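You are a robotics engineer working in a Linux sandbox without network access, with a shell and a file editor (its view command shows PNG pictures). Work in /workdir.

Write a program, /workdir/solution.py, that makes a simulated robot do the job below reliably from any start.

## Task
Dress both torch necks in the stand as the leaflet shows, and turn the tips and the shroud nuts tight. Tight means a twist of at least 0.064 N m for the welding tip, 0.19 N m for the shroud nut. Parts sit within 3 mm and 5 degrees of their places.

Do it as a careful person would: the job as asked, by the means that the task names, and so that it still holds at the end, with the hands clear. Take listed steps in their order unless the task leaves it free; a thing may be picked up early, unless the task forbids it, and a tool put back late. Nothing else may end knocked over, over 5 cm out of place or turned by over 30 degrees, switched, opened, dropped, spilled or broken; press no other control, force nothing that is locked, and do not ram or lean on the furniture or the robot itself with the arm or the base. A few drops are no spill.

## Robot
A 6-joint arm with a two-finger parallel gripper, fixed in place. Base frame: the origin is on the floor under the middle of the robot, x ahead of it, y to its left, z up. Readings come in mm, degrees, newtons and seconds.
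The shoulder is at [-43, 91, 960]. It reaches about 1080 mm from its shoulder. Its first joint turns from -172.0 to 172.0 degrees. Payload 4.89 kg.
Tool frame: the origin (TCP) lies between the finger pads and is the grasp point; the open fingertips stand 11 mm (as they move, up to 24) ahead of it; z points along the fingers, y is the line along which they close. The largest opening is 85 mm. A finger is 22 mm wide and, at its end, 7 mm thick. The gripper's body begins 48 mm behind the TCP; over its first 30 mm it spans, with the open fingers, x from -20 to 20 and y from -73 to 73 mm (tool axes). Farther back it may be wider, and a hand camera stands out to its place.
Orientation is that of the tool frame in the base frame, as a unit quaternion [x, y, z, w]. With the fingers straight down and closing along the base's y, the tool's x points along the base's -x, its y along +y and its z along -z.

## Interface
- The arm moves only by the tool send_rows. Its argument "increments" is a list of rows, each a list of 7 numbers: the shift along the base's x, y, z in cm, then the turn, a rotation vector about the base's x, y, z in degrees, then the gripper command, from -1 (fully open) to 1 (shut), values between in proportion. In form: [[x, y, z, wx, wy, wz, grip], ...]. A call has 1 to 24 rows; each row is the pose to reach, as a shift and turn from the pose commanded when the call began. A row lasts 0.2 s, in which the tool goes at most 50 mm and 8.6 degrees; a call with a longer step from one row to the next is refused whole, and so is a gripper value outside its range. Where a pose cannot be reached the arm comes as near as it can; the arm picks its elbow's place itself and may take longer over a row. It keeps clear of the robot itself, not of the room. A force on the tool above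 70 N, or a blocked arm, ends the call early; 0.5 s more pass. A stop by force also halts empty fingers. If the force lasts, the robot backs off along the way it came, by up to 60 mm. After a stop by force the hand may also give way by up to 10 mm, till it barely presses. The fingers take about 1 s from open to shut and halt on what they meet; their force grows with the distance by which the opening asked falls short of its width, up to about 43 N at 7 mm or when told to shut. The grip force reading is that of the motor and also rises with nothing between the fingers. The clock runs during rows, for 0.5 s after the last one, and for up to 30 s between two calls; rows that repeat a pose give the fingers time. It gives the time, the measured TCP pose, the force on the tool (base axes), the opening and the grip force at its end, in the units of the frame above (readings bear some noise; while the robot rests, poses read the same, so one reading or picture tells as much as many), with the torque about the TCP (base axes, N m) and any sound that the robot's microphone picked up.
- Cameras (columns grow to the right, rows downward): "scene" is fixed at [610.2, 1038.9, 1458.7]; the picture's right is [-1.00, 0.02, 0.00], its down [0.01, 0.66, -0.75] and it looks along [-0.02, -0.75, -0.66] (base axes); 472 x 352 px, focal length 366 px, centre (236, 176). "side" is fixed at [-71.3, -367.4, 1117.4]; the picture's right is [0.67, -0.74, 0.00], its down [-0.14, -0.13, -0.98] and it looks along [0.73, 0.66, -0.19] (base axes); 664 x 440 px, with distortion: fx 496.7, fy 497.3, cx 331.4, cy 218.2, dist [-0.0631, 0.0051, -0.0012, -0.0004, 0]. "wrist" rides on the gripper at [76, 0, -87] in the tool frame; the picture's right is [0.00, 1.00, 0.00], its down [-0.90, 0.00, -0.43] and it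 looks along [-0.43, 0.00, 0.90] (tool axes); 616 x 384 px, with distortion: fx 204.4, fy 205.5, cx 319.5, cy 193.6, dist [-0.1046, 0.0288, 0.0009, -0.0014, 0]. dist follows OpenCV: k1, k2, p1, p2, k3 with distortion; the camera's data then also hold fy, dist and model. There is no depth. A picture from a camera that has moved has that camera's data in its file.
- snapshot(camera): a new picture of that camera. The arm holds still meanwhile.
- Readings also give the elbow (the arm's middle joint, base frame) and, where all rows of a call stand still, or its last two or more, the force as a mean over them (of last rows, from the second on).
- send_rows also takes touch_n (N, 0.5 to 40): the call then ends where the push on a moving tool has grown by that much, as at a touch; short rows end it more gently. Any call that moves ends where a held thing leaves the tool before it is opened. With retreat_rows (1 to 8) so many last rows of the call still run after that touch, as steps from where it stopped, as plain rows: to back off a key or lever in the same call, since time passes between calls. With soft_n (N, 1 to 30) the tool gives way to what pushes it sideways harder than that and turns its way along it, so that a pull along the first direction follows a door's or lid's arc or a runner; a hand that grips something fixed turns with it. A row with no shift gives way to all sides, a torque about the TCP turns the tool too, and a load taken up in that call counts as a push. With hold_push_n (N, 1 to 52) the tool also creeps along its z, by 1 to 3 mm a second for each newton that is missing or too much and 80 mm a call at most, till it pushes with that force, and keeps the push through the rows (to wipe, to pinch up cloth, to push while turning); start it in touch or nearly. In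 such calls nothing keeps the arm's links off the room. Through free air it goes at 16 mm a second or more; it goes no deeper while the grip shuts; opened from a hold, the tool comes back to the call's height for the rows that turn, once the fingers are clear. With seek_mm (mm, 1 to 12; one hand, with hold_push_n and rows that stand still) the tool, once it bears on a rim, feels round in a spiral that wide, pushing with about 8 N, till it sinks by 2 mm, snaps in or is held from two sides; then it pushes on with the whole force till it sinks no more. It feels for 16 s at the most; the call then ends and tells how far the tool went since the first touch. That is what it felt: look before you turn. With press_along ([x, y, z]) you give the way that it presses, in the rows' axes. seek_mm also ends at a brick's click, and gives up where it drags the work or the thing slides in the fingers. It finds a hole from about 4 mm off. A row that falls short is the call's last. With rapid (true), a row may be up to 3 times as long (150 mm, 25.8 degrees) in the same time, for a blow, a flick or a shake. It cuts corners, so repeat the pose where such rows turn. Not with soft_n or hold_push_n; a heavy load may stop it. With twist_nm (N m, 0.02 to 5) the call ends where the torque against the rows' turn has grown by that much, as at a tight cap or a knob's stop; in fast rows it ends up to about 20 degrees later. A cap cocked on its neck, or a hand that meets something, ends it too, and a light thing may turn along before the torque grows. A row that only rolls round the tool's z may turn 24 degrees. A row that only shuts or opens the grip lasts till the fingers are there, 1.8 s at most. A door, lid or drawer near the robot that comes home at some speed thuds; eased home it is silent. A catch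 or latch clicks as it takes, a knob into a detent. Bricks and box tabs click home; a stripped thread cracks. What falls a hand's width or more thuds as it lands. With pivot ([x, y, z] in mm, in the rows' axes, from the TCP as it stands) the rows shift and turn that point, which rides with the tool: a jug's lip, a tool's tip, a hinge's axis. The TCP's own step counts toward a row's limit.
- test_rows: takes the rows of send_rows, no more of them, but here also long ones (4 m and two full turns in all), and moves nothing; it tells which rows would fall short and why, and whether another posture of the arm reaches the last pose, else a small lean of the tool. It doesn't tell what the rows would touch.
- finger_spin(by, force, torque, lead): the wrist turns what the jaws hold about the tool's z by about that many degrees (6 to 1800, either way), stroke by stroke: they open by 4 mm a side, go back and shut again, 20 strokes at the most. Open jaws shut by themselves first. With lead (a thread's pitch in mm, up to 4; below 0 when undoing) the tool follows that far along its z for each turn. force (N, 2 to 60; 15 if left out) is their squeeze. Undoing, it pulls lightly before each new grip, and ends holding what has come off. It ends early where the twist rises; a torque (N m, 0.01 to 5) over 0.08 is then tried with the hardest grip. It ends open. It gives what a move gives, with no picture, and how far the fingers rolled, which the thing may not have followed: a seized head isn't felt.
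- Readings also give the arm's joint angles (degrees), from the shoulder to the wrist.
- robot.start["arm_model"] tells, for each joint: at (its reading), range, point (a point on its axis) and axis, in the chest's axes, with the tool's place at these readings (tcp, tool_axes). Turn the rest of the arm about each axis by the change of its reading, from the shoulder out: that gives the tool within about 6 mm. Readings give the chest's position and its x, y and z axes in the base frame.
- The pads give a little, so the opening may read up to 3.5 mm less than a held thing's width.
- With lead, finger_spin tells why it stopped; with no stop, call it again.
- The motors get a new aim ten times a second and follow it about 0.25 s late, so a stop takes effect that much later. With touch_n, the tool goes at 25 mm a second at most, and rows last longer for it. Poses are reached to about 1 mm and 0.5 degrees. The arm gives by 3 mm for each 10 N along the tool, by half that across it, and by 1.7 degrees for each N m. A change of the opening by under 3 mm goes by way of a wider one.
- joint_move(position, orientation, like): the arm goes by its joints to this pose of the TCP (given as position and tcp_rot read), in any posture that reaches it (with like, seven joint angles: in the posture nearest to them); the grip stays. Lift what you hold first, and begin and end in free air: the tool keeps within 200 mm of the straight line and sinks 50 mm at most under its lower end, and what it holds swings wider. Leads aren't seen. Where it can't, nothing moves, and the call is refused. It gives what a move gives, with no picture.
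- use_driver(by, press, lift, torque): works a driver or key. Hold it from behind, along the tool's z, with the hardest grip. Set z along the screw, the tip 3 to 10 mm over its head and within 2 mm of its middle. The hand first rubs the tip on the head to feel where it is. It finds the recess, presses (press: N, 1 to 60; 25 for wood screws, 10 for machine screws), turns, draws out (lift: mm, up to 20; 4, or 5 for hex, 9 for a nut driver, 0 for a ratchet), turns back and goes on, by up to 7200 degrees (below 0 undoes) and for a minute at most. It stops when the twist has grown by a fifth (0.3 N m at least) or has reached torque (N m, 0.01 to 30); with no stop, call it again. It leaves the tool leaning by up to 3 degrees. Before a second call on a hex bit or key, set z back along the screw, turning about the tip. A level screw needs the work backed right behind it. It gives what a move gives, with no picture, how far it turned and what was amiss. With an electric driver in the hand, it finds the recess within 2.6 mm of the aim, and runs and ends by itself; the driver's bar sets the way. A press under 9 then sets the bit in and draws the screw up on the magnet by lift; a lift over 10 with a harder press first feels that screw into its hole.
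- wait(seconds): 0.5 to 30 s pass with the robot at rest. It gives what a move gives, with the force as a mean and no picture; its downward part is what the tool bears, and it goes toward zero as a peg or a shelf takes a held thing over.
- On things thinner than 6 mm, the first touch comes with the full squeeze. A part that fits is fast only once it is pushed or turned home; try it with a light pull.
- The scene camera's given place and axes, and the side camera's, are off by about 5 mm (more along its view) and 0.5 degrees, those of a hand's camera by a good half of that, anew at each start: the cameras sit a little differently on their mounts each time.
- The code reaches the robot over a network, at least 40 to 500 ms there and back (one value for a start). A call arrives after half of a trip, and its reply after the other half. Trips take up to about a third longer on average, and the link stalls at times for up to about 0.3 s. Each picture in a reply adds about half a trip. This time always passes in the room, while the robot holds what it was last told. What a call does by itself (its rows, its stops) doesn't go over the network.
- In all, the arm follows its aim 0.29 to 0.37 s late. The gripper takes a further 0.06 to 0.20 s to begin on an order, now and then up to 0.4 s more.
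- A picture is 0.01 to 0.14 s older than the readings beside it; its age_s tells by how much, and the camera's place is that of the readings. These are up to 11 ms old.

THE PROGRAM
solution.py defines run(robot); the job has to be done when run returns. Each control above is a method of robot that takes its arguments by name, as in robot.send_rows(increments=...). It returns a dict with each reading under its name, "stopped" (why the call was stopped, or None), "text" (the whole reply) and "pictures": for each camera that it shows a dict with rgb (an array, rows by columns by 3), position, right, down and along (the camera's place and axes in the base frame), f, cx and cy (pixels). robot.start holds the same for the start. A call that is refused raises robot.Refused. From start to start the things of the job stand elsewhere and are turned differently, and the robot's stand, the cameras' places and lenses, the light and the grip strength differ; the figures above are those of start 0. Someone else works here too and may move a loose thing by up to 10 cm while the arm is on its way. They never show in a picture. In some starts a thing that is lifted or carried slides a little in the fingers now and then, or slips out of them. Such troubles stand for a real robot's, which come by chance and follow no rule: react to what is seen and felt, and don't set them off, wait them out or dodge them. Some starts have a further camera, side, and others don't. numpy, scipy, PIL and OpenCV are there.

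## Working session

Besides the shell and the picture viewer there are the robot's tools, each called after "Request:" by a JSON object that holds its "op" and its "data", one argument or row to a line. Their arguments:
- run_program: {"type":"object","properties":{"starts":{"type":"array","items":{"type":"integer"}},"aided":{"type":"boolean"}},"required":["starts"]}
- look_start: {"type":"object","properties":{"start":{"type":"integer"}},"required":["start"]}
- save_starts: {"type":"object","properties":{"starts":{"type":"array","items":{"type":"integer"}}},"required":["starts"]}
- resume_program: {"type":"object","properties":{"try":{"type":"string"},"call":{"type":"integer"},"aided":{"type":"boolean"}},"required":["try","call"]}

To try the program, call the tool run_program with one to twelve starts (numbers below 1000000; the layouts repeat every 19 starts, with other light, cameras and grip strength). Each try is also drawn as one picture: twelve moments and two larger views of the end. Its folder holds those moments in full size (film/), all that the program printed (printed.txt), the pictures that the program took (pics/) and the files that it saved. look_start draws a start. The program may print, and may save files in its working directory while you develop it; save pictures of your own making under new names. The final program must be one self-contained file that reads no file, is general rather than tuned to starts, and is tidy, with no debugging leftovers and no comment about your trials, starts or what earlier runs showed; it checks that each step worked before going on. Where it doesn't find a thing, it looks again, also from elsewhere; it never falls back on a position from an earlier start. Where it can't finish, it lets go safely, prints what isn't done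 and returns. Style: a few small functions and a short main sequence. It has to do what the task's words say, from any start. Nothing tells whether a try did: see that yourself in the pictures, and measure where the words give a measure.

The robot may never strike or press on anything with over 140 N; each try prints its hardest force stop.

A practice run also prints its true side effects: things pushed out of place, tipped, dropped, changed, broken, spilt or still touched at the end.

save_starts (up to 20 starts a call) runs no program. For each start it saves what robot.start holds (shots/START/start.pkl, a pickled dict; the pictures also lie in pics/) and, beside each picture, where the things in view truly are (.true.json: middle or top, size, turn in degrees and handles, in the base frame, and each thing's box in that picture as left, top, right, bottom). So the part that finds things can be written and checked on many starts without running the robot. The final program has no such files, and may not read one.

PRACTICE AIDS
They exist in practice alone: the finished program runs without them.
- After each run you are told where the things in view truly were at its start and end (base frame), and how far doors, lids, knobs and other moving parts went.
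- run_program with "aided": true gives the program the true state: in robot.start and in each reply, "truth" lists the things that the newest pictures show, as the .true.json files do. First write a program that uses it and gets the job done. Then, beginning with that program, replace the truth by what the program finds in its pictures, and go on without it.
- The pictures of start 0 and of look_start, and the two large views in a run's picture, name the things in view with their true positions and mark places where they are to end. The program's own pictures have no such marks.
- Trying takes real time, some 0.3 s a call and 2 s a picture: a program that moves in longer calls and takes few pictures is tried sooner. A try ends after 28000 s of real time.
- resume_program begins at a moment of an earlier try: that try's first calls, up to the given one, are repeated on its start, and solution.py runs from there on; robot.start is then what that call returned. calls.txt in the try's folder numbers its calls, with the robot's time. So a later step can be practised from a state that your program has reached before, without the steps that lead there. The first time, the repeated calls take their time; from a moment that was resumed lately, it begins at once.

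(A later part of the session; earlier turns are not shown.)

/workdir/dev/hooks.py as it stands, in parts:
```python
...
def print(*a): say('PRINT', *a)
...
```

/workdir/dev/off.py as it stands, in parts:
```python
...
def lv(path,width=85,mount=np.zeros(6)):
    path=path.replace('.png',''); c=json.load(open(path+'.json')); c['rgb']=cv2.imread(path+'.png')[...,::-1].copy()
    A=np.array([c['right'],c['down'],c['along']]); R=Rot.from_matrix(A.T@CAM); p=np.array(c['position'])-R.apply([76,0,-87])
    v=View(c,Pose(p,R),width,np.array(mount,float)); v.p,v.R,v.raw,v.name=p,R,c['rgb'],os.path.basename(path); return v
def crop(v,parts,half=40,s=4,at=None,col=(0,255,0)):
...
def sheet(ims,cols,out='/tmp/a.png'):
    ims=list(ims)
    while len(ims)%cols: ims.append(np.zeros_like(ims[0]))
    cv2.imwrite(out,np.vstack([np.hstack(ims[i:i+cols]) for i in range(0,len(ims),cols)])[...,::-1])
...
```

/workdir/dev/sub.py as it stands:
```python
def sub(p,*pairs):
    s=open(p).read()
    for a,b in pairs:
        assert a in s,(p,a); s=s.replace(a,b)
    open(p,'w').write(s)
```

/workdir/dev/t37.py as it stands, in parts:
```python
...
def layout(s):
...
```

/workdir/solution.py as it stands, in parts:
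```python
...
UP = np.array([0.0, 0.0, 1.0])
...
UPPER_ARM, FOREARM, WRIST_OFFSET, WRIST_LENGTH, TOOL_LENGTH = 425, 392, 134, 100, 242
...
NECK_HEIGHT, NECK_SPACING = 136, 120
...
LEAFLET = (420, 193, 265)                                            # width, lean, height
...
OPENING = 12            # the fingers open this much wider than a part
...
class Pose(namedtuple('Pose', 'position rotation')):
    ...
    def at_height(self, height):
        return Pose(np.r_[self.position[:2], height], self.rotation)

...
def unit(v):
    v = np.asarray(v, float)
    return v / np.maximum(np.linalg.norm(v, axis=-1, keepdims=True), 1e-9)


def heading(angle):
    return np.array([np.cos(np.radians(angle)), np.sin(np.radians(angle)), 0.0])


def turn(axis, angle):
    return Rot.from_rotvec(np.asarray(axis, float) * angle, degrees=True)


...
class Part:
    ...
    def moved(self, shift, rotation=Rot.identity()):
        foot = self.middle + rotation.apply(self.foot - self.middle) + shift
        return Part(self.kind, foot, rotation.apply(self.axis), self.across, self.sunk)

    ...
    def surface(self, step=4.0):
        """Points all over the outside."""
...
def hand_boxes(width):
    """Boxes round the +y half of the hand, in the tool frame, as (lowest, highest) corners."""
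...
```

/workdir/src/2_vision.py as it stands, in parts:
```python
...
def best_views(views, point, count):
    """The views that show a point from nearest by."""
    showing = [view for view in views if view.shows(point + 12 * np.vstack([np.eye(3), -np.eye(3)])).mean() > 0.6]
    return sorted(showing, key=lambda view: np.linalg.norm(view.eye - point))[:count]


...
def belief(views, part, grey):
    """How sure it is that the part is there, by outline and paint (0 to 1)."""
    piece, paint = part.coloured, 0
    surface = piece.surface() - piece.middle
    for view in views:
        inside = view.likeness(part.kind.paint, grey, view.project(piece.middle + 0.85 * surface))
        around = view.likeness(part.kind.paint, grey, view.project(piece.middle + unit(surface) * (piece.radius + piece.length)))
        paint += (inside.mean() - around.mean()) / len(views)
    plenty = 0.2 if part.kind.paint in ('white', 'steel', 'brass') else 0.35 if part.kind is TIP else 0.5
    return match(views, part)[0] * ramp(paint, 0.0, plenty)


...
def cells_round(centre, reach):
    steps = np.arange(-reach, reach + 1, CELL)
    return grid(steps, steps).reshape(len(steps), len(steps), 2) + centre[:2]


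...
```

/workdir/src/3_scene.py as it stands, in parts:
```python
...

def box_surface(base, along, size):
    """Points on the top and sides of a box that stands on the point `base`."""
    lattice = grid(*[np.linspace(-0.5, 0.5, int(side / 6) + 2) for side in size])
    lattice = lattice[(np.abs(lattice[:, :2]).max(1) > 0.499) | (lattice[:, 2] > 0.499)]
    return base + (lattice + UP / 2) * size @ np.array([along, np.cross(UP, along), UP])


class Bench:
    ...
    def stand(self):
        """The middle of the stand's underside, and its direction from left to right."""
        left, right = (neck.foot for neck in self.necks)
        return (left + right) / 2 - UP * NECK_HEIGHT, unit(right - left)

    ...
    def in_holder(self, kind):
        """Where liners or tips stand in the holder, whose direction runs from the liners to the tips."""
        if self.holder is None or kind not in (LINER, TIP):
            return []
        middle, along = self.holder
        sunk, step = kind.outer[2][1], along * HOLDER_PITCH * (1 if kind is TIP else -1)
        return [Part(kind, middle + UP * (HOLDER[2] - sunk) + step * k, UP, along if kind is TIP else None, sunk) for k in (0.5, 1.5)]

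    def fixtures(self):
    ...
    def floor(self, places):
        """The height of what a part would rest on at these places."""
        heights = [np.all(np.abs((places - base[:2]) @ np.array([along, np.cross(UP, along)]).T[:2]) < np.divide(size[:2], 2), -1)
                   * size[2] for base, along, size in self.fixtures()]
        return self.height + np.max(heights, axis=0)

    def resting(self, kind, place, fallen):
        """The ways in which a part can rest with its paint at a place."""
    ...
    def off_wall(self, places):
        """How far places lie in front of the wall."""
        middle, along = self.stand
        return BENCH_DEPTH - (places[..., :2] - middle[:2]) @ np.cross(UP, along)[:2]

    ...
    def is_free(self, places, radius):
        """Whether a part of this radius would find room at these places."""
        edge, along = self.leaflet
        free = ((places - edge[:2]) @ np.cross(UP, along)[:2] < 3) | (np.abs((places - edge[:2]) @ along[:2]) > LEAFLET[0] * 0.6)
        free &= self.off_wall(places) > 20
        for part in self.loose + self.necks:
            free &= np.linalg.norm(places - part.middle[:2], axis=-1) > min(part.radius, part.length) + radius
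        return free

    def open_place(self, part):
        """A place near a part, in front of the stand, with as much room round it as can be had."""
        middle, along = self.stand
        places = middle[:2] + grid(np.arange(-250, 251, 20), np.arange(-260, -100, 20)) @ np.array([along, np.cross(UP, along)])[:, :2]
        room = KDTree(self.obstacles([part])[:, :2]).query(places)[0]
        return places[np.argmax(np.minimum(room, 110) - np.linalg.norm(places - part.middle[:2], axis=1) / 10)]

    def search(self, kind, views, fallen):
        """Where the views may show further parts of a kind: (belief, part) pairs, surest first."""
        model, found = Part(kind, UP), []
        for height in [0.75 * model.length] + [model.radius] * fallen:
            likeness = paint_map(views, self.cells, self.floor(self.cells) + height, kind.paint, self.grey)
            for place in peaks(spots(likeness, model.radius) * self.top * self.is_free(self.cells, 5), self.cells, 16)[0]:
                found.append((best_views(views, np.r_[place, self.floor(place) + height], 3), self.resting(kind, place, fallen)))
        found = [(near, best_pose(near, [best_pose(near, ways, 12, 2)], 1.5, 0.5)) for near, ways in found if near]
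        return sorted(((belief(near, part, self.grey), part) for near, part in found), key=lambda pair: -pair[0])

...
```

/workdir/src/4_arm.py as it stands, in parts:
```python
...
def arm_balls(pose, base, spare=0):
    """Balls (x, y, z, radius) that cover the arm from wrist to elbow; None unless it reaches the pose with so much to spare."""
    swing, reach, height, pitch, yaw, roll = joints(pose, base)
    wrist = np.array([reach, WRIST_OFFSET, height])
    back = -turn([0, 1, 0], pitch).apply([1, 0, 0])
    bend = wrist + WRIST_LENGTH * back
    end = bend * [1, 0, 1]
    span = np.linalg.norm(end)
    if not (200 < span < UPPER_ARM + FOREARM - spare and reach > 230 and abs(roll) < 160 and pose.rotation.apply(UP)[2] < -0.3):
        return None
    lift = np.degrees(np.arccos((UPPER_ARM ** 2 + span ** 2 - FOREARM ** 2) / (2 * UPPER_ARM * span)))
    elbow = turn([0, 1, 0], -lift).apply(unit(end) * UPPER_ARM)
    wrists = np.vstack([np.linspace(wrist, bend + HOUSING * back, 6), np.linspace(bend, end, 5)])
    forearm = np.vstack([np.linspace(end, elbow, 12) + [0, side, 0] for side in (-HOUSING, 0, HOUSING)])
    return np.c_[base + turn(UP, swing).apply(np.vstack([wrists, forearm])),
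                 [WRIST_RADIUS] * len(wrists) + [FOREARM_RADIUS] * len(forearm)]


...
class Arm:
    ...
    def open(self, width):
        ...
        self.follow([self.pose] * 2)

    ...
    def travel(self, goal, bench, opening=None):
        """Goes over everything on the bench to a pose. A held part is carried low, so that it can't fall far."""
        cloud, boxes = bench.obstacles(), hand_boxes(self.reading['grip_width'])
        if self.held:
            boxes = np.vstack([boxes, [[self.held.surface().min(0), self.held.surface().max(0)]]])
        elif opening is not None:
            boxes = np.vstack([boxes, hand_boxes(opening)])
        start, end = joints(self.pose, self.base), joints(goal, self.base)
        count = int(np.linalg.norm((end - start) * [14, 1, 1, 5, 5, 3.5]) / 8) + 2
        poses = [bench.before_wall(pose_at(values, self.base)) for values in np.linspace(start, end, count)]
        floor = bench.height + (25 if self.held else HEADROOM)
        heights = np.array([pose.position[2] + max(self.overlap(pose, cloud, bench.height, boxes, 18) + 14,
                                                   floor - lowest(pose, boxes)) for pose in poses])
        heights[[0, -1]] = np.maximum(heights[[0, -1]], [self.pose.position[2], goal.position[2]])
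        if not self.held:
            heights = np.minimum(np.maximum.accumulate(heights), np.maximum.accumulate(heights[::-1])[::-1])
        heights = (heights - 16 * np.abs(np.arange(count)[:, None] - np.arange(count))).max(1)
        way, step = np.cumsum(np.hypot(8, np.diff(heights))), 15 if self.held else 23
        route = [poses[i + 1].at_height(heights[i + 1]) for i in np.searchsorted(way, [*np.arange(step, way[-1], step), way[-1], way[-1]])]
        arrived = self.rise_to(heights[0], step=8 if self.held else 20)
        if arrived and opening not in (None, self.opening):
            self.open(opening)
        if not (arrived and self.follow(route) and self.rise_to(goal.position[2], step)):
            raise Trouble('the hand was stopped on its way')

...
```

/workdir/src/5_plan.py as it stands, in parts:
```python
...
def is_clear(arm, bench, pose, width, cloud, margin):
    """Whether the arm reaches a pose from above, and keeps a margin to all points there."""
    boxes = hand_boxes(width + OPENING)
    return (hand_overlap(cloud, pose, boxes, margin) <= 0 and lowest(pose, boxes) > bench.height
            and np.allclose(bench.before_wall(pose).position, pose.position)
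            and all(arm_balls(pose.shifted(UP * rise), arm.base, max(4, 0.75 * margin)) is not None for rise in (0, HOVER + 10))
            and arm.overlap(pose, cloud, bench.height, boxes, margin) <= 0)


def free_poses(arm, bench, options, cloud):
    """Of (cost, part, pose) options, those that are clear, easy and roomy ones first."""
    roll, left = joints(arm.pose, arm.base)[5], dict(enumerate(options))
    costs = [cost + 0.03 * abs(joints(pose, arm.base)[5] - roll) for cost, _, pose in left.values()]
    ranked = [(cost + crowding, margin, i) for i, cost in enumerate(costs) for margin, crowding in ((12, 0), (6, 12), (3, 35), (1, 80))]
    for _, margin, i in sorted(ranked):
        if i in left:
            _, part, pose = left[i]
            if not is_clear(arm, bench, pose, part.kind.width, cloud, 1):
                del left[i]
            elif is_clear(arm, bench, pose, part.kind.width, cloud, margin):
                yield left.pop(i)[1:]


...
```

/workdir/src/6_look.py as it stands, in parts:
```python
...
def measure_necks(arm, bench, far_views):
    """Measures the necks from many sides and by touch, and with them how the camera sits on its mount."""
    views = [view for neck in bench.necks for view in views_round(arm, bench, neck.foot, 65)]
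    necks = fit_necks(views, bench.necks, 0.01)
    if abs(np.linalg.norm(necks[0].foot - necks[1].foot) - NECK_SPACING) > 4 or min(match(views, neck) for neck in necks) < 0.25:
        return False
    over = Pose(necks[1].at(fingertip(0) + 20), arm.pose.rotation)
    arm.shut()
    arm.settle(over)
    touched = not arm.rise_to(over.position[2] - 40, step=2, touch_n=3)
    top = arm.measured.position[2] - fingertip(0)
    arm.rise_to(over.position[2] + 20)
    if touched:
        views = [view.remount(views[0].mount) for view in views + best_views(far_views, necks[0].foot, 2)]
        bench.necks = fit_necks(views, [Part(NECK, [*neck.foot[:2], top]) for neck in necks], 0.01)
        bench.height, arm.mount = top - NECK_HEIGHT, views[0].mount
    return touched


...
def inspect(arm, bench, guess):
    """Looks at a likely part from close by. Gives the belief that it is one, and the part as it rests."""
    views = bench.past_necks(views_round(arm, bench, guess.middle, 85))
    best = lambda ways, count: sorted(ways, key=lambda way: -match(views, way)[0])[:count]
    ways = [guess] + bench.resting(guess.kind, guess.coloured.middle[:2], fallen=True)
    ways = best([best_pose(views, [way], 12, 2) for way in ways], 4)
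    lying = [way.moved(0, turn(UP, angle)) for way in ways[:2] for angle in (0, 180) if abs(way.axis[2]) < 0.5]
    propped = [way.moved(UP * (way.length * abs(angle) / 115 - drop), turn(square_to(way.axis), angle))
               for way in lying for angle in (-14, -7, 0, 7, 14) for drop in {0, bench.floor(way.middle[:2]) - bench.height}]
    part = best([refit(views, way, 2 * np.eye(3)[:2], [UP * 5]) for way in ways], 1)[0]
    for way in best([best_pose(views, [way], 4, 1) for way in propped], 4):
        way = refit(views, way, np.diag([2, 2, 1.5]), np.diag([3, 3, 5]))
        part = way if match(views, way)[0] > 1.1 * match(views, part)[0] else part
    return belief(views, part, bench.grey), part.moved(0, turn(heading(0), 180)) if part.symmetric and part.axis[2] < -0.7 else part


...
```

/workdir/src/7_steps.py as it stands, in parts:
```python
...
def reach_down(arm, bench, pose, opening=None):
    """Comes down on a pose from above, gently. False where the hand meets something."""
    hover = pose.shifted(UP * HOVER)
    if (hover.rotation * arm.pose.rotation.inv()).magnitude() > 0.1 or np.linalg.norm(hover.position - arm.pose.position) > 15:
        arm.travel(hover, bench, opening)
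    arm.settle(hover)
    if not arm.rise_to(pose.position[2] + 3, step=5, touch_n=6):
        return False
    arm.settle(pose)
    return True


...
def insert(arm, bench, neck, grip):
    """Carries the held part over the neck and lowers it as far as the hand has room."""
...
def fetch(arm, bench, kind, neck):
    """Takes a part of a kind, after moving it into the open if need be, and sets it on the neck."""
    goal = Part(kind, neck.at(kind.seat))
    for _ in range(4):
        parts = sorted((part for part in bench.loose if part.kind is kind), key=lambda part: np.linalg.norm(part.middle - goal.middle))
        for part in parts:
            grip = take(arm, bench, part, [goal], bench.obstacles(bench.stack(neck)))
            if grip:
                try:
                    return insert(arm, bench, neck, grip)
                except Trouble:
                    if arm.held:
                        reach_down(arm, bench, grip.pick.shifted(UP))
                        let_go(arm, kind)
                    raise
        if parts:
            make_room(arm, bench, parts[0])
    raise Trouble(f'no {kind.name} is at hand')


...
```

```bash
cd /workdir; python - <<'E'
import sys; sys.path.insert(0,'dev')
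from sub import sub
sub('src/2_vision.py',
("""    surface = piece.surface() - piece.middle
""","""    surface, beyond = piece.surface() - piece.middle, piece.radius + piece.length
"""),("unit(surface) * (piece.radius + piece.length)","unit(surface) * beyond"))
sub('src/3_scene.py',
("None, sunk) for k in (0.5, 1.5)]","None, sunk)\n                for k in (0.5, 1.5)]"),
("""        heights = [np.all(np.abs((places - base[:2]) @ np.array([along, np.cross(UP, along)]).T[:2]) < np.divide(size[:2], 2), -1)
                   * size[2] for base""","""        heights = [np.all(np.abs((places - base[:2]) @ level_axes(along).T) < np.divide(size[:2], 2), -1) * size[2]
                   for base"""),
("""        free = ((places - edge[:2]) @ np.cross(UP, along)[:2] < 3) | (np.abs((places - edge[:2]) @ along[:2]) > LEAFLET[0] * 0.6)
        free &= self.off_wall(places) > 20
""","""        beside, behind = np.moveaxis((places - edge[:2]) @ level_axes(along).T, -1, 0)
        free = ((behind < 3) | (np.abs(beside) > LEAFLET[0] * 0.6)) & (self.off_wall(places) > 20)
"""),
("@ np.array([along, np.cross(UP, along)])[:, :2]","@ level_axes(along)"),
("def box_surface(",'''def level_axes(along):
    """A level direction and the one to its left, as rows of x and y."""
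    return np.array([along, np.cross(UP, along)])[:, :2]


def box_surface('''),
("""                found.append((best_views(views, np.r_[place, self.floor(place) + height], 3), self.resting(kind, place, fallen)))
""","""                near = best_views(views, np.r_[place, self.floor(place) + height], 3)
                found.append((near, self.resting(kind, place, fallen)))
"""))
sub('src/4_arm.py',
('''"""Balls (x, y, z, radius) that cover the arm from wrist to elbow; None unless it reaches the pose with so much to spare."""''',
 '''"""Balls (x, y, z, radius) that cover wrist and forearm; None unless the pose is reached with so much to spare."""'''),
("""    if not (200 < span < UPPER_ARM + FOREARM - spare and reach > 230 and abs(roll) < 160 and pose.rotation.apply(UP)[2] < -0.3):
""","""    downward = pose.rotation.apply(UP)[2] < -0.3
    if not (200 < span < UPPER_ARM + FOREARM - spare and reach > 230 and abs(roll) < 160 and downward):
"""),
("""        route = [poses[i + 1].at_height(heights[i + 1]) for i in np.searchsorted(way, [*np.arange(step, way[-1], step), way[-1], way[-1]])]
""","""        stations = 1 + np.searchsorted(way, [*np.arange(step, way[-1], step), way[-1], way[-1]])
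        route = [poses[i].at_height(heights[i]) for i in stations]
"""))
sub('src/5_plan.py',
("    boxes = hand_boxes(width + OPENING)\n    return (","    boxes, spare = hand_boxes(width + OPENING), max(4, 0.75 * margin)\n    return ("),
("arm.base, max(4, 0.75 * margin))","arm.base, spare)"),
("""    ranked = [(cost + crowding, margin, i) for i, cost in enumerate(costs) for margin, crowding in ((12, 0), (6, 12), (3, 35), (1, 80))]
""","""    ranked = [(cost + crowding, margin, i) for i, cost in enumerate(costs)
              for margin, crowding in ((12, 0), (6, 12), (3, 35), (1, 80))]
"""))
sub('src/6_look.py',
("""    if abs(np.linalg.norm(necks[0].foot - necks[1].foot) - NECK_SPACING) > 4 or""","""    spacing = np.linalg.norm(necks[0].foot - necks[1].foot)
    if abs(spacing - NECK_SPACING) > 4 or"""),
("""    return belief(views, part, bench.grey), part.moved(0, turn(heading(0), 180)) if part.symmetric and part.axis[2] < -0.7 else part
""","""    if part.symmetric and part.axis[2] < -0.7:
        part = part.moved(0, turn(heading(0), 180))
    return belief(views, part, bench.grey), part
"""))
sub('src/7_steps.py',
("""    if (hover.rotation * arm.pose.rotation.inv()).magnitude() > 0.1 or""","""    turned = (hover.rotation * arm.pose.rotation.inv()).magnitude() > 0.1
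    if turned or"""),
("""        parts = sorted((part for part in bench.loose if part.kind is kind), key=lambda part: np.linalg.norm(part.middle - goal.middle))
""","""        parts = [part for part in bench.loose if part.kind is kind]
        parts.sort(key=lambda part: np.linalg.norm(part.middle - goal.middle))
"""))
s=open('src/7_steps.py').read().rstrip()+'\n'; open('src/7_steps.py','w').write(s)
E
./build.sh; cp solution.py backup/solution_036.py; cd dev; OMP_NUM_THREADS=1 python t29.py 033_start206; OMP_NUM_THREADS=1 python - <<'E'
import sys; sys.argv=['x']
from t37 import *
arm,b=layout(3); print(b.is_free(np.array([700.,100]),4), b.is_free(np.array([1100.,200]),4), b.is_free(cells_round(b.stand[0],810),5).mean(), b.floor(np.array([820.,200])), b.floor(cells_round(b.stand[0],300)).max())
E
```

```text
1310 solution.py
033_start206 base [ 60.    0.1 960. ] neck liner [736.1 258.1 743.5] []
   PLAN None   all, hand free, reachable, all ok [42  0 42  0] least overlap 83.2 0s
   PLAN (array([ 0.77, -0.  ,  0.64]), 5)   all, hand free, reachable, all ok [448   0 424   0] least overlap 4.3 2s
True False 0.6864026021504641 752.13 788.13
```

Request:
{"op": "run_program", "data": {
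  "starts": [1215,1216,1217,1218,1219,1220,1221,1222,1223,1224],
  "aided": false
}}

```text
start 1215: the program ran to its end; ended at 1593 s after 637 calls; force stops 0; side effects: none; picture: runs/036_start1215/film.png
truly, at the start (base frame, mm): insulator ring middle [608.0, 295.0, 747.0], turned 53.0 degrees; gas diffuser middle [704.0, 485.0, 750.0], turned -103.0 degrees; spatter guard middle [618.0, 458.0, 747.0], turned 31.0 degrees; gas shroud middle [662.0, 83.0, 776.0], turned -93.0 degrees; insulator ring middle [552.0, 407.0, 747.0], turned 166.0 degrees; gas diffuser middle [748.0, 462.0, 750.0], turned -165.0 degrees; spatter guard middle [810.0, 87.0, 747.0], turned -52.0 degrees; gas shroud middle [695.0, -57.0, 776.0], turned 52.0 degrees; welding tip middle [778.0, -58.0, 802.0], turned 7.0 degrees; shroud nut middle [603.0, -100.0, 748.0], turned -173.0 degrees; welding tip middle [784.0, -103.0, 802.0], turned 7.0 degrees; shroud nut middle [553.0, -19.0, 748.0], turned 16.0 degrees; tip holder middle [775.0, -36.0, 764.0], turned -83.0 degrees
truly, at the end (base frame, mm): insulator ring middle [720.0, 310.0, 847.0], turned 55.0 degrees; gas diffuser middle [720.0, 190.0, 864.0], turned -135.0 degrees; spatter guard middle [720.0, 310.0, 881.0], turned 14.0 degrees; gas shroud middle [720.0, 310.0, 876.0], turned 135.0 degrees; insulator ring middle [720.0, 190.0, 847.0], turned 135.0 degrees; gas diffuser middle [720.0, 310.0, 864.0], turned -180.0 degrees; spatter guard middle [720.0, 190.0, 881.0], turned -39.0 degrees; gas shroud middle [720.0, 190.0, 876.0], turned -118.0 degrees; welding tip middle [720.0, 310.0, 890.0], turned 30.0 degrees; shroud nut middle [720.0, 190.0, 841.0], turned -45.0 degrees; welding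 tip middle [720.0, 190.0, 890.0], turned 30.0 degrees; shroud nut middle [720.0, 310.0, 841.0], turned 149.0 degrees; leaflet middle [974.0, 294.0, 873.0], turned -89.0 degrees; tip holder middle [775.0, -35.0, 764.0], turned -82.0 degrees
Trying again: the gas shroud slipped.
Trying again: the fingers missed the shroud nut.
Both necks are dressed, and their tips and nuts are tight.

start 1216: the program ran to its end; ended at 1307 s after 526 calls; force stops 0; side effects: none; picture: runs/036_start1216/film.png
truly, at the start (base frame, mm): insulator ring middle [703.0, 456.0, 747.0], turned -88.0 degrees; gas diffuser middle [823.0, 457.0, 750.0], turned 125.0 degrees; spatter guard middle [623.0, 614.0, 747.0], turned 158.0 degrees; gas shroud middle [658.0, 51.0, 776.0], turned 113.0 degrees; insulator ring middle [579.0, 495.0, 747.0], turned -117.0 degrees; gas diffuser middle [909.0, 380.0, 750.0], turned -148.0 degrees; spatter guard middle [854.0, 538.0, 747.0], turned -115.0 degrees; gas shroud middle [637.0, 158.0, 776.0], turned 102.0 degrees; welding tip middle [768.0, 44.0, 802.0], turned -10.0 degrees; shroud nut middle [710.0, 238.0, 748.0], turned -173.0 degrees; welding tip middle [760.0, 0.0, 802.0], turned -10.0 degrees; shroud nut middle [867.0, -111.0, 748.0], turned -176.0 degrees
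truly, at the end (base frame, mm): insulator ring middle [820.0, 360.0, 847.0], turned -103.0 degrees; gas diffuser middle [820.0, 240.0, 864.0], turned 107.0 degrees; spatter guard middle [820.0, 240.0, 881.0], turned 126.0 degrees; gas shroud middle [820.0, 240.0, 876.0], turned 40.0 degrees; insulator ring middle [820.0, 240.0, 847.0], turned -148.0 degrees; gas diffuser middle [820.0, 360.0, 864.0], turned -148.0 degrees; spatter guard middle [820.0, 360.0, 881.0], turned -130.0 degrees; gas shroud middle [820.0, 360.0, 876.0], turned 12.0 degrees; welding tip middle [820.0, 360.0, 890.0], turned 15.0 degrees; shroud nut middle [820.0, 360.0, 841.0], turned 58.0 degrees; welding tip middle [820.0, 240.0, 890.0], turned 15.0 degrees; shroud nut middle [820.0, 240.0, 841.0], turned 53.0 degrees; tip holder middle [772.0, 67.0, 764.0], turned -100.0 degrees; leaflet middle [1088.0, 273.0, 873.0], turned -95.0 degrees
Both necks are dressed, and their tips and nuts are tight.

start 1217: the program ran to its end; ended at 1301 s after 567 calls; force stops 0; side effects: none; picture: runs/036_start1217/film.png
truly, at the start (base frame, mm): neck liner middle [799.0, 45.0, 772.0], turned -74.0 degrees; insulator ring middle [628.0, 290.0, 747.0], turned 137.0 degrees; gas diffuser middle [833.0, 330.0, 750.0], turned -179.0 degrees; spatter guard middle [544.0, 357.0, 747.0], turned -47.0 degrees; gas shroud middle [781.0, 280.0, 776.0], turned 46.0 degrees; neck liner middle [811.0, 2.0, 772.0], turned -74.0 degrees; insulator ring middle [634.0, 376.0, 747.0], turned -80.0 degrees; gas diffuser middle [818.0, 383.0, 750.0], turned -59.0 degrees; spatter guard middle [475.0, 436.0, 747.0], turned -62.0 degrees; gas shroud middle [804.0, 148.0, 776.0], turned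 66.0 degrees; welding tip middle [823.0, -41.0, 802.0], turned 16.0 degrees; shroud nut middle [629.0, -112.0, 748.0], turned -56.0 degrees; welding tip middle [836.0, -84.0, 802.0], turned 16.0 degrees; shroud nut middle [780.0, -168.0, 748.0], turned -51.0 degrees; tip holder middle [817.0, -19.0, 764.0], turned -74.0 degrees
truly, at the end (base frame, mm): neck liner middle [720.0, 310.0, 840.0], turned -60.0 degrees; insulator ring middle [720.0, 310.0, 847.0], turned 136.0 degrees; gas diffuser middle [720.0, 310.0, 864.0], turned -178.0 degrees; spatter guard middle [720.0, 310.0, 881.0], turned -58.0 degrees; gas shroud middle [720.0, 310.0, 876.0], turned 23.0 degrees; neck liner middle [720.0, 190.0, 840.0], turned -72.0 degrees; insulator ring middle [720.0, 190.0, 847.0], turned -116.0 degrees; gas diffuser middle [720.0, 190.0, 864.0], turned -77.0 degrees; spatter guard middle [720.0, 190.0, 881.0], turned -93.0 degrees; gas shroud middle [720.0, 190.0, 876.0], turned -73.0 degrees; welding tip middle [720.0, 310.0, 890.0], turned 45.0 degrees; shroud nut middle [720.0, 310.0, 841.0], turned -167.0 degrees; welding tip middle [720.0, 190.0, 890.0], turned 30.0 degrees; shroud nut middle [720.0, 190.0, 841.0], turned 165.0 degrees; leaflet middle [996.0, 223.0, 873.0], turned -95.0 degrees; tip holder middle [817.0, -19.0, 764.0], turned -74.0 degrees
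Trying again: the fingers missed the insulator ring.
Both necks are dressed, and their tips and nuts are tight.

start 1218: the program ran to its end; ended at 1275 s after 522 calls; force stops 0; side effects: none; picture: runs/036_start1218/film.png
truly, at the start (base frame, mm): neck liner middle [712.0, 184.0, 772.0], turned -88.0 degrees; insulator ring middle [502.0, 624.0, 747.0], turned 33.0 degrees; gas diffuser middle [823.0, 322.0, 750.0], turned 72.0 degrees; spatter guard middle [545.0, 354.0, 747.0], turned -63.0 degrees; gas shroud middle [630.0, 154.0, 776.0], turned 93.0 degrees; neck liner middle [713.0, 139.0, 772.0], turned -88.0 degrees; insulator ring middle [636.0, 569.0, 747.0], turned 140.0 degrees; gas diffuser middle [493.0, 379.0, 750.0], turned 27.0 degrees; spatter guard middle [792.0, 617.0, 747.0], turned 2.0 degrees; gas shroud middle [785.0, 43.0, 776.0], turned -113.0 degrees; welding tip middle [715.0, 94.0, 802.0], turned 2.0 degrees; shroud nut middle [771.0, 265.0, 748.0], turned -88.0 degrees; welding tip middle [717.0, 49.0, 802.0], turned 2.0 degrees; shroud nut middle [527.0, 228.0, 748.0], turned -137.0 degrees; tip holder middle [714.0, 116.0, 764.0], turned -88.0 degrees
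truly, at the end (base frame, mm): neck liner middle [670.0, 410.0, 840.0], turned -60.0 degrees; insulator ring middle [670.0, 290.0, 847.0], turned -1.0 degrees; gas diffuser middle [670.0, 410.0, 864.0], turned 88.0 degrees; spatter guard middle [670.0, 410.0, 881.0], turned -62.0 degrees; gas shroud middle [670.0, 410.0, 876.0], turned 25.0 degrees; neck liner middle [670.0, 290.0, 840.0], turned -86.0 degrees; insulator ring middle [669.0, 410.0, 847.0], turned 120.0 degrees; gas diffuser middle [670.0, 290.0, 864.0], turned 14.0 degrees; spatter guard middle [670.0, 290.0, 881.0], turned -16.0 degrees; gas shroud middle [670.0, 290.0, 876.0], turned -134.0 degrees; welding tip middle [670.0, 410.0, 890.0], turned 30.0 degrees; shroud nut middle [670.0, 410.0, 841.0], turned 134.0 degrees; welding tip middle [670.0, 290.0, 890.0], turned 30.0 degrees; shroud nut middle [670.0, 290.0, 841.0], turned 80.0 degrees; tip holder middle [715.0, 117.0, 764.0], turned -88.0 degrees; leaflet middle [967.0, 288.0, 873.0], turned -90.0 degrees
Both necks are dressed, and their tips and nuts are tight.

start 1219: the program ran to its end; ended at 1269 s after 532 calls; force stops 0; side effects: none; picture: runs/036_start1219/film.png
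truly, at the start (base frame, mm): neck liner middle [941.0, 36.0, 772.0], turned -94.0 degrees; insulator ring middle [761.0, 346.0, 747.0], turned -62.0 degrees; gas diffuser middle [634.0, 481.0, 750.0], turned 159.0 degrees; spatter guard middle [678.0, 297.0, 747.0], turned -119.0 degrees; gas shroud middle [720.0, -4.0, 776.0], turned 5.0 degrees; neck liner middle [938.0, -9.0, 772.0], turned -94.0 degrees; insulator ring middle [958.0, 488.0, 747.0], turned 99.0 degrees; gas diffuser middle [688.0, 193.0, 750.0], turned -48.0 degrees; spatter guard middle [904.0, 282.0, 747.0], turned 45.0 degrees; gas shroud middle [569.0, 2.0, 776.0], turned 8.0 degrees; welding tip middle [935.0, -54.0, 802.0], turned -4.0 degrees; shroud nut middle [814.0, -184.0, 748.0], turned -178.0 degrees; welding tip middle [932.0, -99.0, 802.0], turned -4.0 degrees; shroud nut middle [887.0, -255.0, 748.0], turned -17.0 degrees
truly, at the end (base frame, mm): neck liner middle [820.0, 260.0, 840.0], turned -91.0 degrees; insulator ring middle [820.0, 260.0, 847.0], turned -62.0 degrees; gas diffuser middle [820.0, 140.0, 864.0], turned 128.0 degrees; spatter guard middle [820.0, 140.0, 881.0], turned -135.0 degrees; gas shroud middle [820.0, 260.0, 876.0], turned -116.0 degrees; neck liner middle [820.0, 140.0, 840.0], turned -59.0 degrees; insulator ring middle [820.0, 140.0, 847.0], turned 83.0 degrees; gas diffuser middle [820.0, 260.0, 864.0], turned -47.0 degrees; spatter guard middle [820.0, 260.0, 881.0], turned 46.0 degrees; gas shroud middle [820.0, 140.0, 876.0], turned -88.0 degrees; welding tip middle [820.0, 260.0, 890.0], turned 15.0 degrees; shroud nut middle [820.0, 260.0, 841.0], turned -58.0 degrees; welding tip middle [820.0, 140.0, 890.0], turned 15.0 degrees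; shroud nut middle [820.0, 140.0, 841.0], turned -151.0 degrees; tip holder middle [937.0, -32.0, 764.0], turned -94.0 degrees; leaflet middle [1079.0, 201.0, 873.0], turned -91.0 degrees
Both necks are dressed, and their tips and nuts are tight.

start 1220: the program ran to its end; ended at 1260 s after 527 calls; force stops 0; side effects: none; picture: runs/036_start1220/film.png
truly, at the start (base frame, mm): neck liner middle [839.0, 235.0, 772.0], turned -107.0 degrees; insulator ring middle [623.0, 449.0, 747.0], turned -6.0 degrees; gas diffuser middle [762.0, 702.0, 750.0], turned -89.0 degrees; spatter guard middle [760.0, 623.0, 747.0], turned 5.0 degrees; gas shroud middle [531.0, 76.0, 776.0], turned -42.0 degrees; neck liner middle [826.0, 192.0, 772.0], turned -107.0 degrees; insulator ring middle [525.0, 532.0, 747.0], turned 108.0 degrees; gas diffuser middle [751.0, 552.0, 750.0], turned -110.0 degrees; spatter guard middle [564.0, 604.0, 747.0], turned -112.0 degrees; gas shroud middle [638.0, -4.0, 776.0], turned 81.0 degrees; welding tip middle [813.0, 149.0, 802.0], turned -17.0 degrees; shroud nut middle [660.0, 248.0, 748.0], turned -114.0 degrees; welding tip middle [800.0, 106.0, 802.0], turned -17.0 degrees; shroud nut middle [807.0, 18.0, 748.0], turned 131.0 degrees
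truly, at the end (base frame, mm): neck liner middle [720.0, 460.0, 840.0], turned -89.0 degrees; insulator ring middle [720.0, 460.0, 847.0], turned -6.0 degrees; gas diffuser middle [720.0, 340.0, 864.0], turned -103.0 degrees; spatter guard middle [720.0, 460.0, 881.0], turned -11.0 degrees; gas shroud middle [720.0, 460.0, 876.0], turned -12.0 degrees; neck liner middle [720.0, 340.0, 840.0], turned -62.0 degrees; insulator ring middle [720.0, 340.0, 847.0], turned 93.0 degrees; gas diffuser middle [720.0, 460.0, 864.0], turned -111.0 degrees; spatter guard middle [720.0, 340.0, 881.0], turned -143.0 degrees; gas shroud middle [720.0, 340.0, 876.0], turned 40.0 degrees; welding tip middle [720.0, 460.0, 890.0], turned 0.0 degrees; shroud nut middle [720.0, 460.0, 841.0], turned -149.0 degrees; welding tip middle [720.0, 340.0, 890.0], turned 0.0 degrees; shroud nut middle [720.0, 340.0, 841.0], turned 40.0 degrees; tip holder middle [819.0, 170.0, 764.0], turned -107.0 degrees; leaflet middle [997.0, 382.0, 873.0], turned -90.0 degrees
Both necks are dressed, and their tips and nuts are tight.

start 1221: the program ran to its end; ended at 1243 s after 545 calls; force stops 0; side effects: none; picture: runs/036_start1221/film.png
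truly, at the start (base frame, mm): neck liner middle [884.0, 91.0, 772.0], turned -100.0 degrees; insulator ring middle [749.0, 578.0, 747.0], turned 63.0 degrees; gas diffuser middle [614.0, 374.0, 750.0], turned -20.0 degrees; spatter guard middle [641.0, 258.0, 747.0], turned 52.0 degrees; gas shroud middle [745.0, -180.0, 776.0], turned 117.0 degrees; neck liner middle [875.0, 46.0, 772.0], turned -100.0 degrees; insulator ring middle [694.0, 520.0, 747.0], turned -77.0 degrees; gas diffuser middle [736.0, 527.0, 750.0], turned -103.0 degrees; spatter guard middle [780.0, 486.0, 747.0], turned -20.0 degrees; gas shroud middle [761.0, -68.0, 776.0], turned 72.0 degrees; welding tip middle [867.0, 2.0, 802.0], turned -10.0 degrees; shroud nut middle [681.0, 75.0, 748.0], turned -90.0 degrees; welding tip middle [859.0, -42.0, 802.0], turned -10.0 degrees; shroud nut middle [631.0, 188.0, 748.0], turned -165.0 degrees
truly, at the end (base frame, mm): neck liner middle [770.0, 360.0, 840.0], turned -90.0 degrees; insulator ring middle [770.0, 240.0, 847.0], turned 30.0 degrees; gas diffuser middle [770.0, 360.0, 864.0], turned -34.0 degrees; spatter guard middle [770.0, 240.0, 881.0], turned 50.0 degrees; gas shroud middle [770.0, 240.0, 876.0], turned -38.0 degrees; neck liner middle [770.0, 240.0, 840.0], turned -94.0 degrees; insulator ring middle [770.0, 360.0, 847.0], turned -90.0 degrees; gas diffuser middle [770.0, 240.0, 864.0], turned -120.0 degrees; spatter guard middle [770.0, 360.0, 881.0], turned -44.0 degrees; gas shroud middle [770.0, 360.0, 876.0], turned 10.0 degrees; welding tip middle [770.0, 360.0, 890.0], turned 15.0 degrees; shroud nut middle [770.0, 240.0, 841.0], turned 143.0 degrees; welding tip middle [770.0, 240.0, 890.0], turned 0.0 degrees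; shroud nut middle [770.0, 360.0, 841.0], turned 89.0 degrees; leaflet middle [965.0, 396.0, 873.0], turned -94.0 degrees; tip holder middle [871.0, 24.0, 764.0], turned -100.0 degrees
Both necks are dressed, and their tips and nuts are tight.

start 1222: the program ran to its end; ended at 1258 s after 506 calls; force stops 0; side effects: none; picture: runs/036_start1222/film.png
truly, at the start (base frame, mm): neck liner middle [817.0, 127.0, 772.0], turned -98.0 degrees; insulator ring middle [755.0, 402.0, 747.0], turned -114.0 degrees; gas diffuser middle [547.0, 274.0, 750.0], turned -152.0 degrees; spatter guard middle [598.0, 244.0, 747.0], turned 41.0 degrees; gas shroud middle [610.0, -153.0, 776.0], turned -51.0 degrees; neck liner middle [811.0, 82.0, 772.0], turned -98.0 degrees; insulator ring middle [756.0, 473.0, 747.0], turned -69.0 degrees; gas diffuser middle [582.0, 533.0, 750.0], turned 38.0 degrees; spatter guard middle [539.0, 410.0, 747.0], turned -175.0 degrees; gas shroud middle [626.0, -1.0, 776.0], turned 52.0 degrees; welding tip middle [804.0, 38.0, 802.0], turned -8.0 degrees; shroud nut middle [917.0, -52.0, 748.0], turned 73.0 degrees; welding tip middle [798.0, -7.0, 802.0], turned -8.0 degrees; shroud nut middle [786.0, 331.0, 748.0], turned -116.0 degrees; tip holder middle [808.0, 60.0, 764.0], turned -98.0 degrees
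truly, at the end (base frame, mm): neck liner middle [720.0, 310.0, 840.0], turned -90.0 degrees; insulator ring middle [720.0, 310.0, 847.0], turned -115.0 degrees; gas diffuser middle [720.0, 310.0, 864.0], turned -152.0 degrees; spatter guard middle [720.0, 310.0, 881.0], turned 40.0 degrees; gas shroud middle [720.0, 190.0, 876.0], turned -137.0 degrees; neck liner middle [720.0, 190.0, 840.0], turned -90.0 degrees; insulator ring middle [720.0, 190.0, 847.0], turned -85.0 degrees; gas diffuser middle [720.0, 190.0, 864.0], turned 5.0 degrees; spatter guard middle [720.0, 190.0, 881.0], turned 153.0 degrees; gas shroud middle [720.0, 310.0, 876.0], turned -33.0 degrees; welding tip middle [720.0, 310.0, 890.0], turned 15.0 degrees; shroud nut middle [720.0, 190.0, 841.0], turned -85.0 degrees; welding tip middle [720.0, 190.0, 890.0], turned 14.0 degrees; shroud nut middle [720.0, 310.0, 841.0], turned -110.0 degrees; tip holder middle [807.0, 60.0, 764.0], turned -98.0 degrees; leaflet middle [996.0, 231.0, 873.0], turned -90.0 degrees
Both necks are dressed, and their tips and nuts are tight.

start 1223: the program ran to its end; ended at 1321 s after 514 calls; force stops 0; side effects: none; picture: runs/036_start1223/film.png
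truly, at the start (base frame, mm): insulator ring middle [520.0, 612.0, 747.0], turned 175.0 degrees; gas diffuser middle [843.0, 330.0, 750.0], turned -107.0 degrees; spatter guard middle [702.0, 703.0, 747.0], turned -4.0 degrees; gas shroud middle [889.0, 245.0, 776.0], turned 6.0 degrees; insulator ring middle [555.0, 383.0, 747.0], turned -76.0 degrees; gas diffuser middle [903.0, 374.0, 750.0], turned -66.0 degrees; spatter guard middle [691.0, 467.0, 747.0], turned 59.0 degrees; gas shroud middle [771.0, 177.0, 776.0], turned 160.0 degrees; welding tip middle [808.0, 15.0, 802.0], turned -32.0 degrees; shroud nut middle [504.0, 46.0, 748.0], turned 52.0 degrees; welding tip middle [785.0, -24.0, 802.0], turned -32.0 degrees; shroud nut middle [628.0, 316.0, 748.0], turned 100.0 degrees
truly, at the end (base frame, mm): insulator ring middle [770.0, 290.0, 847.0], turned 145.0 degrees; gas diffuser middle [770.0, 410.0, 864.0], turned -102.0 degrees; spatter guard middle [770.0, 290.0, 881.0], turned -35.0 degrees; gas shroud middle [770.0, 410.0, 876.0], turned 19.0 degrees; insulator ring middle [770.0, 410.0, 847.0], turned -72.0 degrees; gas diffuser middle [770.0, 290.0, 864.0], turned -65.0 degrees; spatter guard middle [770.0, 410.0, 881.0], turned 78.0 degrees; gas shroud middle [770.0, 290.0, 876.0], turned 104.0 degrees; welding tip middle [770.0, 410.0, 890.0], turned 0.0 degrees; shroud nut middle [770.0, 290.0, 841.0], turned -78.0 degrees; welding tip middle [770.0, 290.0, 890.0], turned 0.0 degrees; shroud nut middle [770.0, 410.0, 841.0], turned -45.0 degrees; leaflet middle [1060.0, 239.0, 873.0], turned -89.0 degrees; tip holder middle [820.0, 34.0, 764.0], turned -122.0 degrees
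Both necks are dressed, and their tips and nuts are tight.

start 1224: the program ran to its end; ended at 1299 s after 533 calls; force stops 0; side effects: none; picture: runs/036_start1224/film.png
truly, at the start (base frame, mm): neck liner middle [835.0, 9.0, 772.0], turned -104.0 degrees; insulator ring middle [875.0, 115.0, 747.0], turned -107.0 degrees; gas diffuser middle [902.0, 213.0, 750.0], turned 118.0 degrees; spatter guard middle [678.0, 298.0, 747.0], turned 84.0 degrees; gas shroud middle [956.0, -190.0, 776.0], turned 103.0 degrees; neck liner middle [825.0, -35.0, 772.0], turned -104.0 degrees; insulator ring middle [850.0, 268.0, 747.0], turned 10.0 degrees; gas diffuser middle [799.0, 379.0, 750.0], turned 19.0 degrees; spatter guard middle [724.0, 409.0, 747.0], turned 122.0 degrees; gas shroud middle [699.0, -119.0, 776.0], turned 77.0 degrees; welding tip middle [814.0, -78.0, 802.0], turned -14.0 degrees; shroud nut middle [685.0, 42.0, 748.0], turned -148.0 degrees; welding tip middle [804.0, -122.0, 802.0], turned -14.0 degrees; shroud nut middle [651.0, -58.0, 748.0], turned 161.0 degrees
truly, at the end (base frame, mm): neck liner middle [770.0, 260.0, 840.0], turned -94.0 degrees; insulator ring middle [770.0, 140.0, 847.0], turned -108.0 degrees; gas diffuser middle [770.0, 140.0, 864.0], turned 116.0 degrees; spatter guard middle [770.0, 260.0, 881.0], turned 86.0 degrees; gas shroud middle [770.0, 140.0, 876.0], turned 116.0 degrees; neck liner middle [770.0, 140.0, 840.0], turned -89.0 degrees; insulator ring middle [770.0, 260.0, 847.0], turned 8.0 degrees; gas diffuser middle [770.0, 260.0, 864.0], turned 5.0 degrees; spatter guard middle [770.0, 140.0, 881.0], turned 108.0 degrees; gas shroud middle [770.0, 260.0, 876.0],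 turned 83.0 degrees; welding tip middle [770.0, 260.0, 890.0], turned 15.0 degrees; shroud nut middle [770.0, 260.0, 841.0], turned -46.0 degrees; welding tip middle [770.0, 140.0, 890.0], turned 0.0 degrees; shroud nut middle [770.0, 140.0, 841.0], turned 30.0 degrees; tip holder middle [820.0, -56.0, 764.0], turned -104.0 degrees; leaflet middle [1044.0, 262.0, 873.0], turned -86.0 degrees
Trying again: the gas shroud slipped.
Both necks are dressed, and their tips and nuts are tight.
```

```bash
cd /workdir; ls runs/036_start1215 runs/036_start1215/pics | head -14; cat > dev/t44.py <<'E'
from off import *
ims=[]
for s,necks in ((1215,[(720,310),(720,190)]),(1216,[(820,360),(820,240)]),(1223,[(770,410),(770,290)])):
    P=sorted(p for p in glob.glob(f'../runs/036_start{s}/pics/*wrist.png'))
    V=[lv(p) for p in P[:26]]
    for n in necks:
        top=np.r_[n,876.]
        c=[v for v in V[16:] if unit(v.eye-top)[2]>0.985 and np.linalg.norm(v.eye-top)<160]
        print(s,n,[v.name for v in c]); im=crop(c[0],[],25,6,at=top); cv2.putText(im,str(s),(200,20),0,0.6,(255,255,0),1); ims.append(im)
    v=min(V[8:14],key=lambda v:-unit(v.eye-top)[2]); im=crop(v,[],25,6,at=top); cv2.putText(im,'before',(200,20),0,0.6,(255,255,0),1); ims.append(im)
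sheet(ims,3)
E
cd dev; python t44.py
```

```text
runs/036_start1215:
calls.txt
film
film.png
pics
printed.txt
solution.py

runs/036_start1215/pics:
000_scene.json
000_scene.png
000_side.json
000_side.png
000_wrist.json
1215 (720, 310) []Traceback (most recent call last):
  File "/workdir/dev/t44.py", line 9, in <module>
    print(s,n,[v.name for v in c]); im=crop(c[0],[],25,6,at=top); cv2.putText(im,str(s),(200,20),0,0.6,(255,255,0),1); ims.append(im)
                                            ~^^^
IndexError: list index out of range
```

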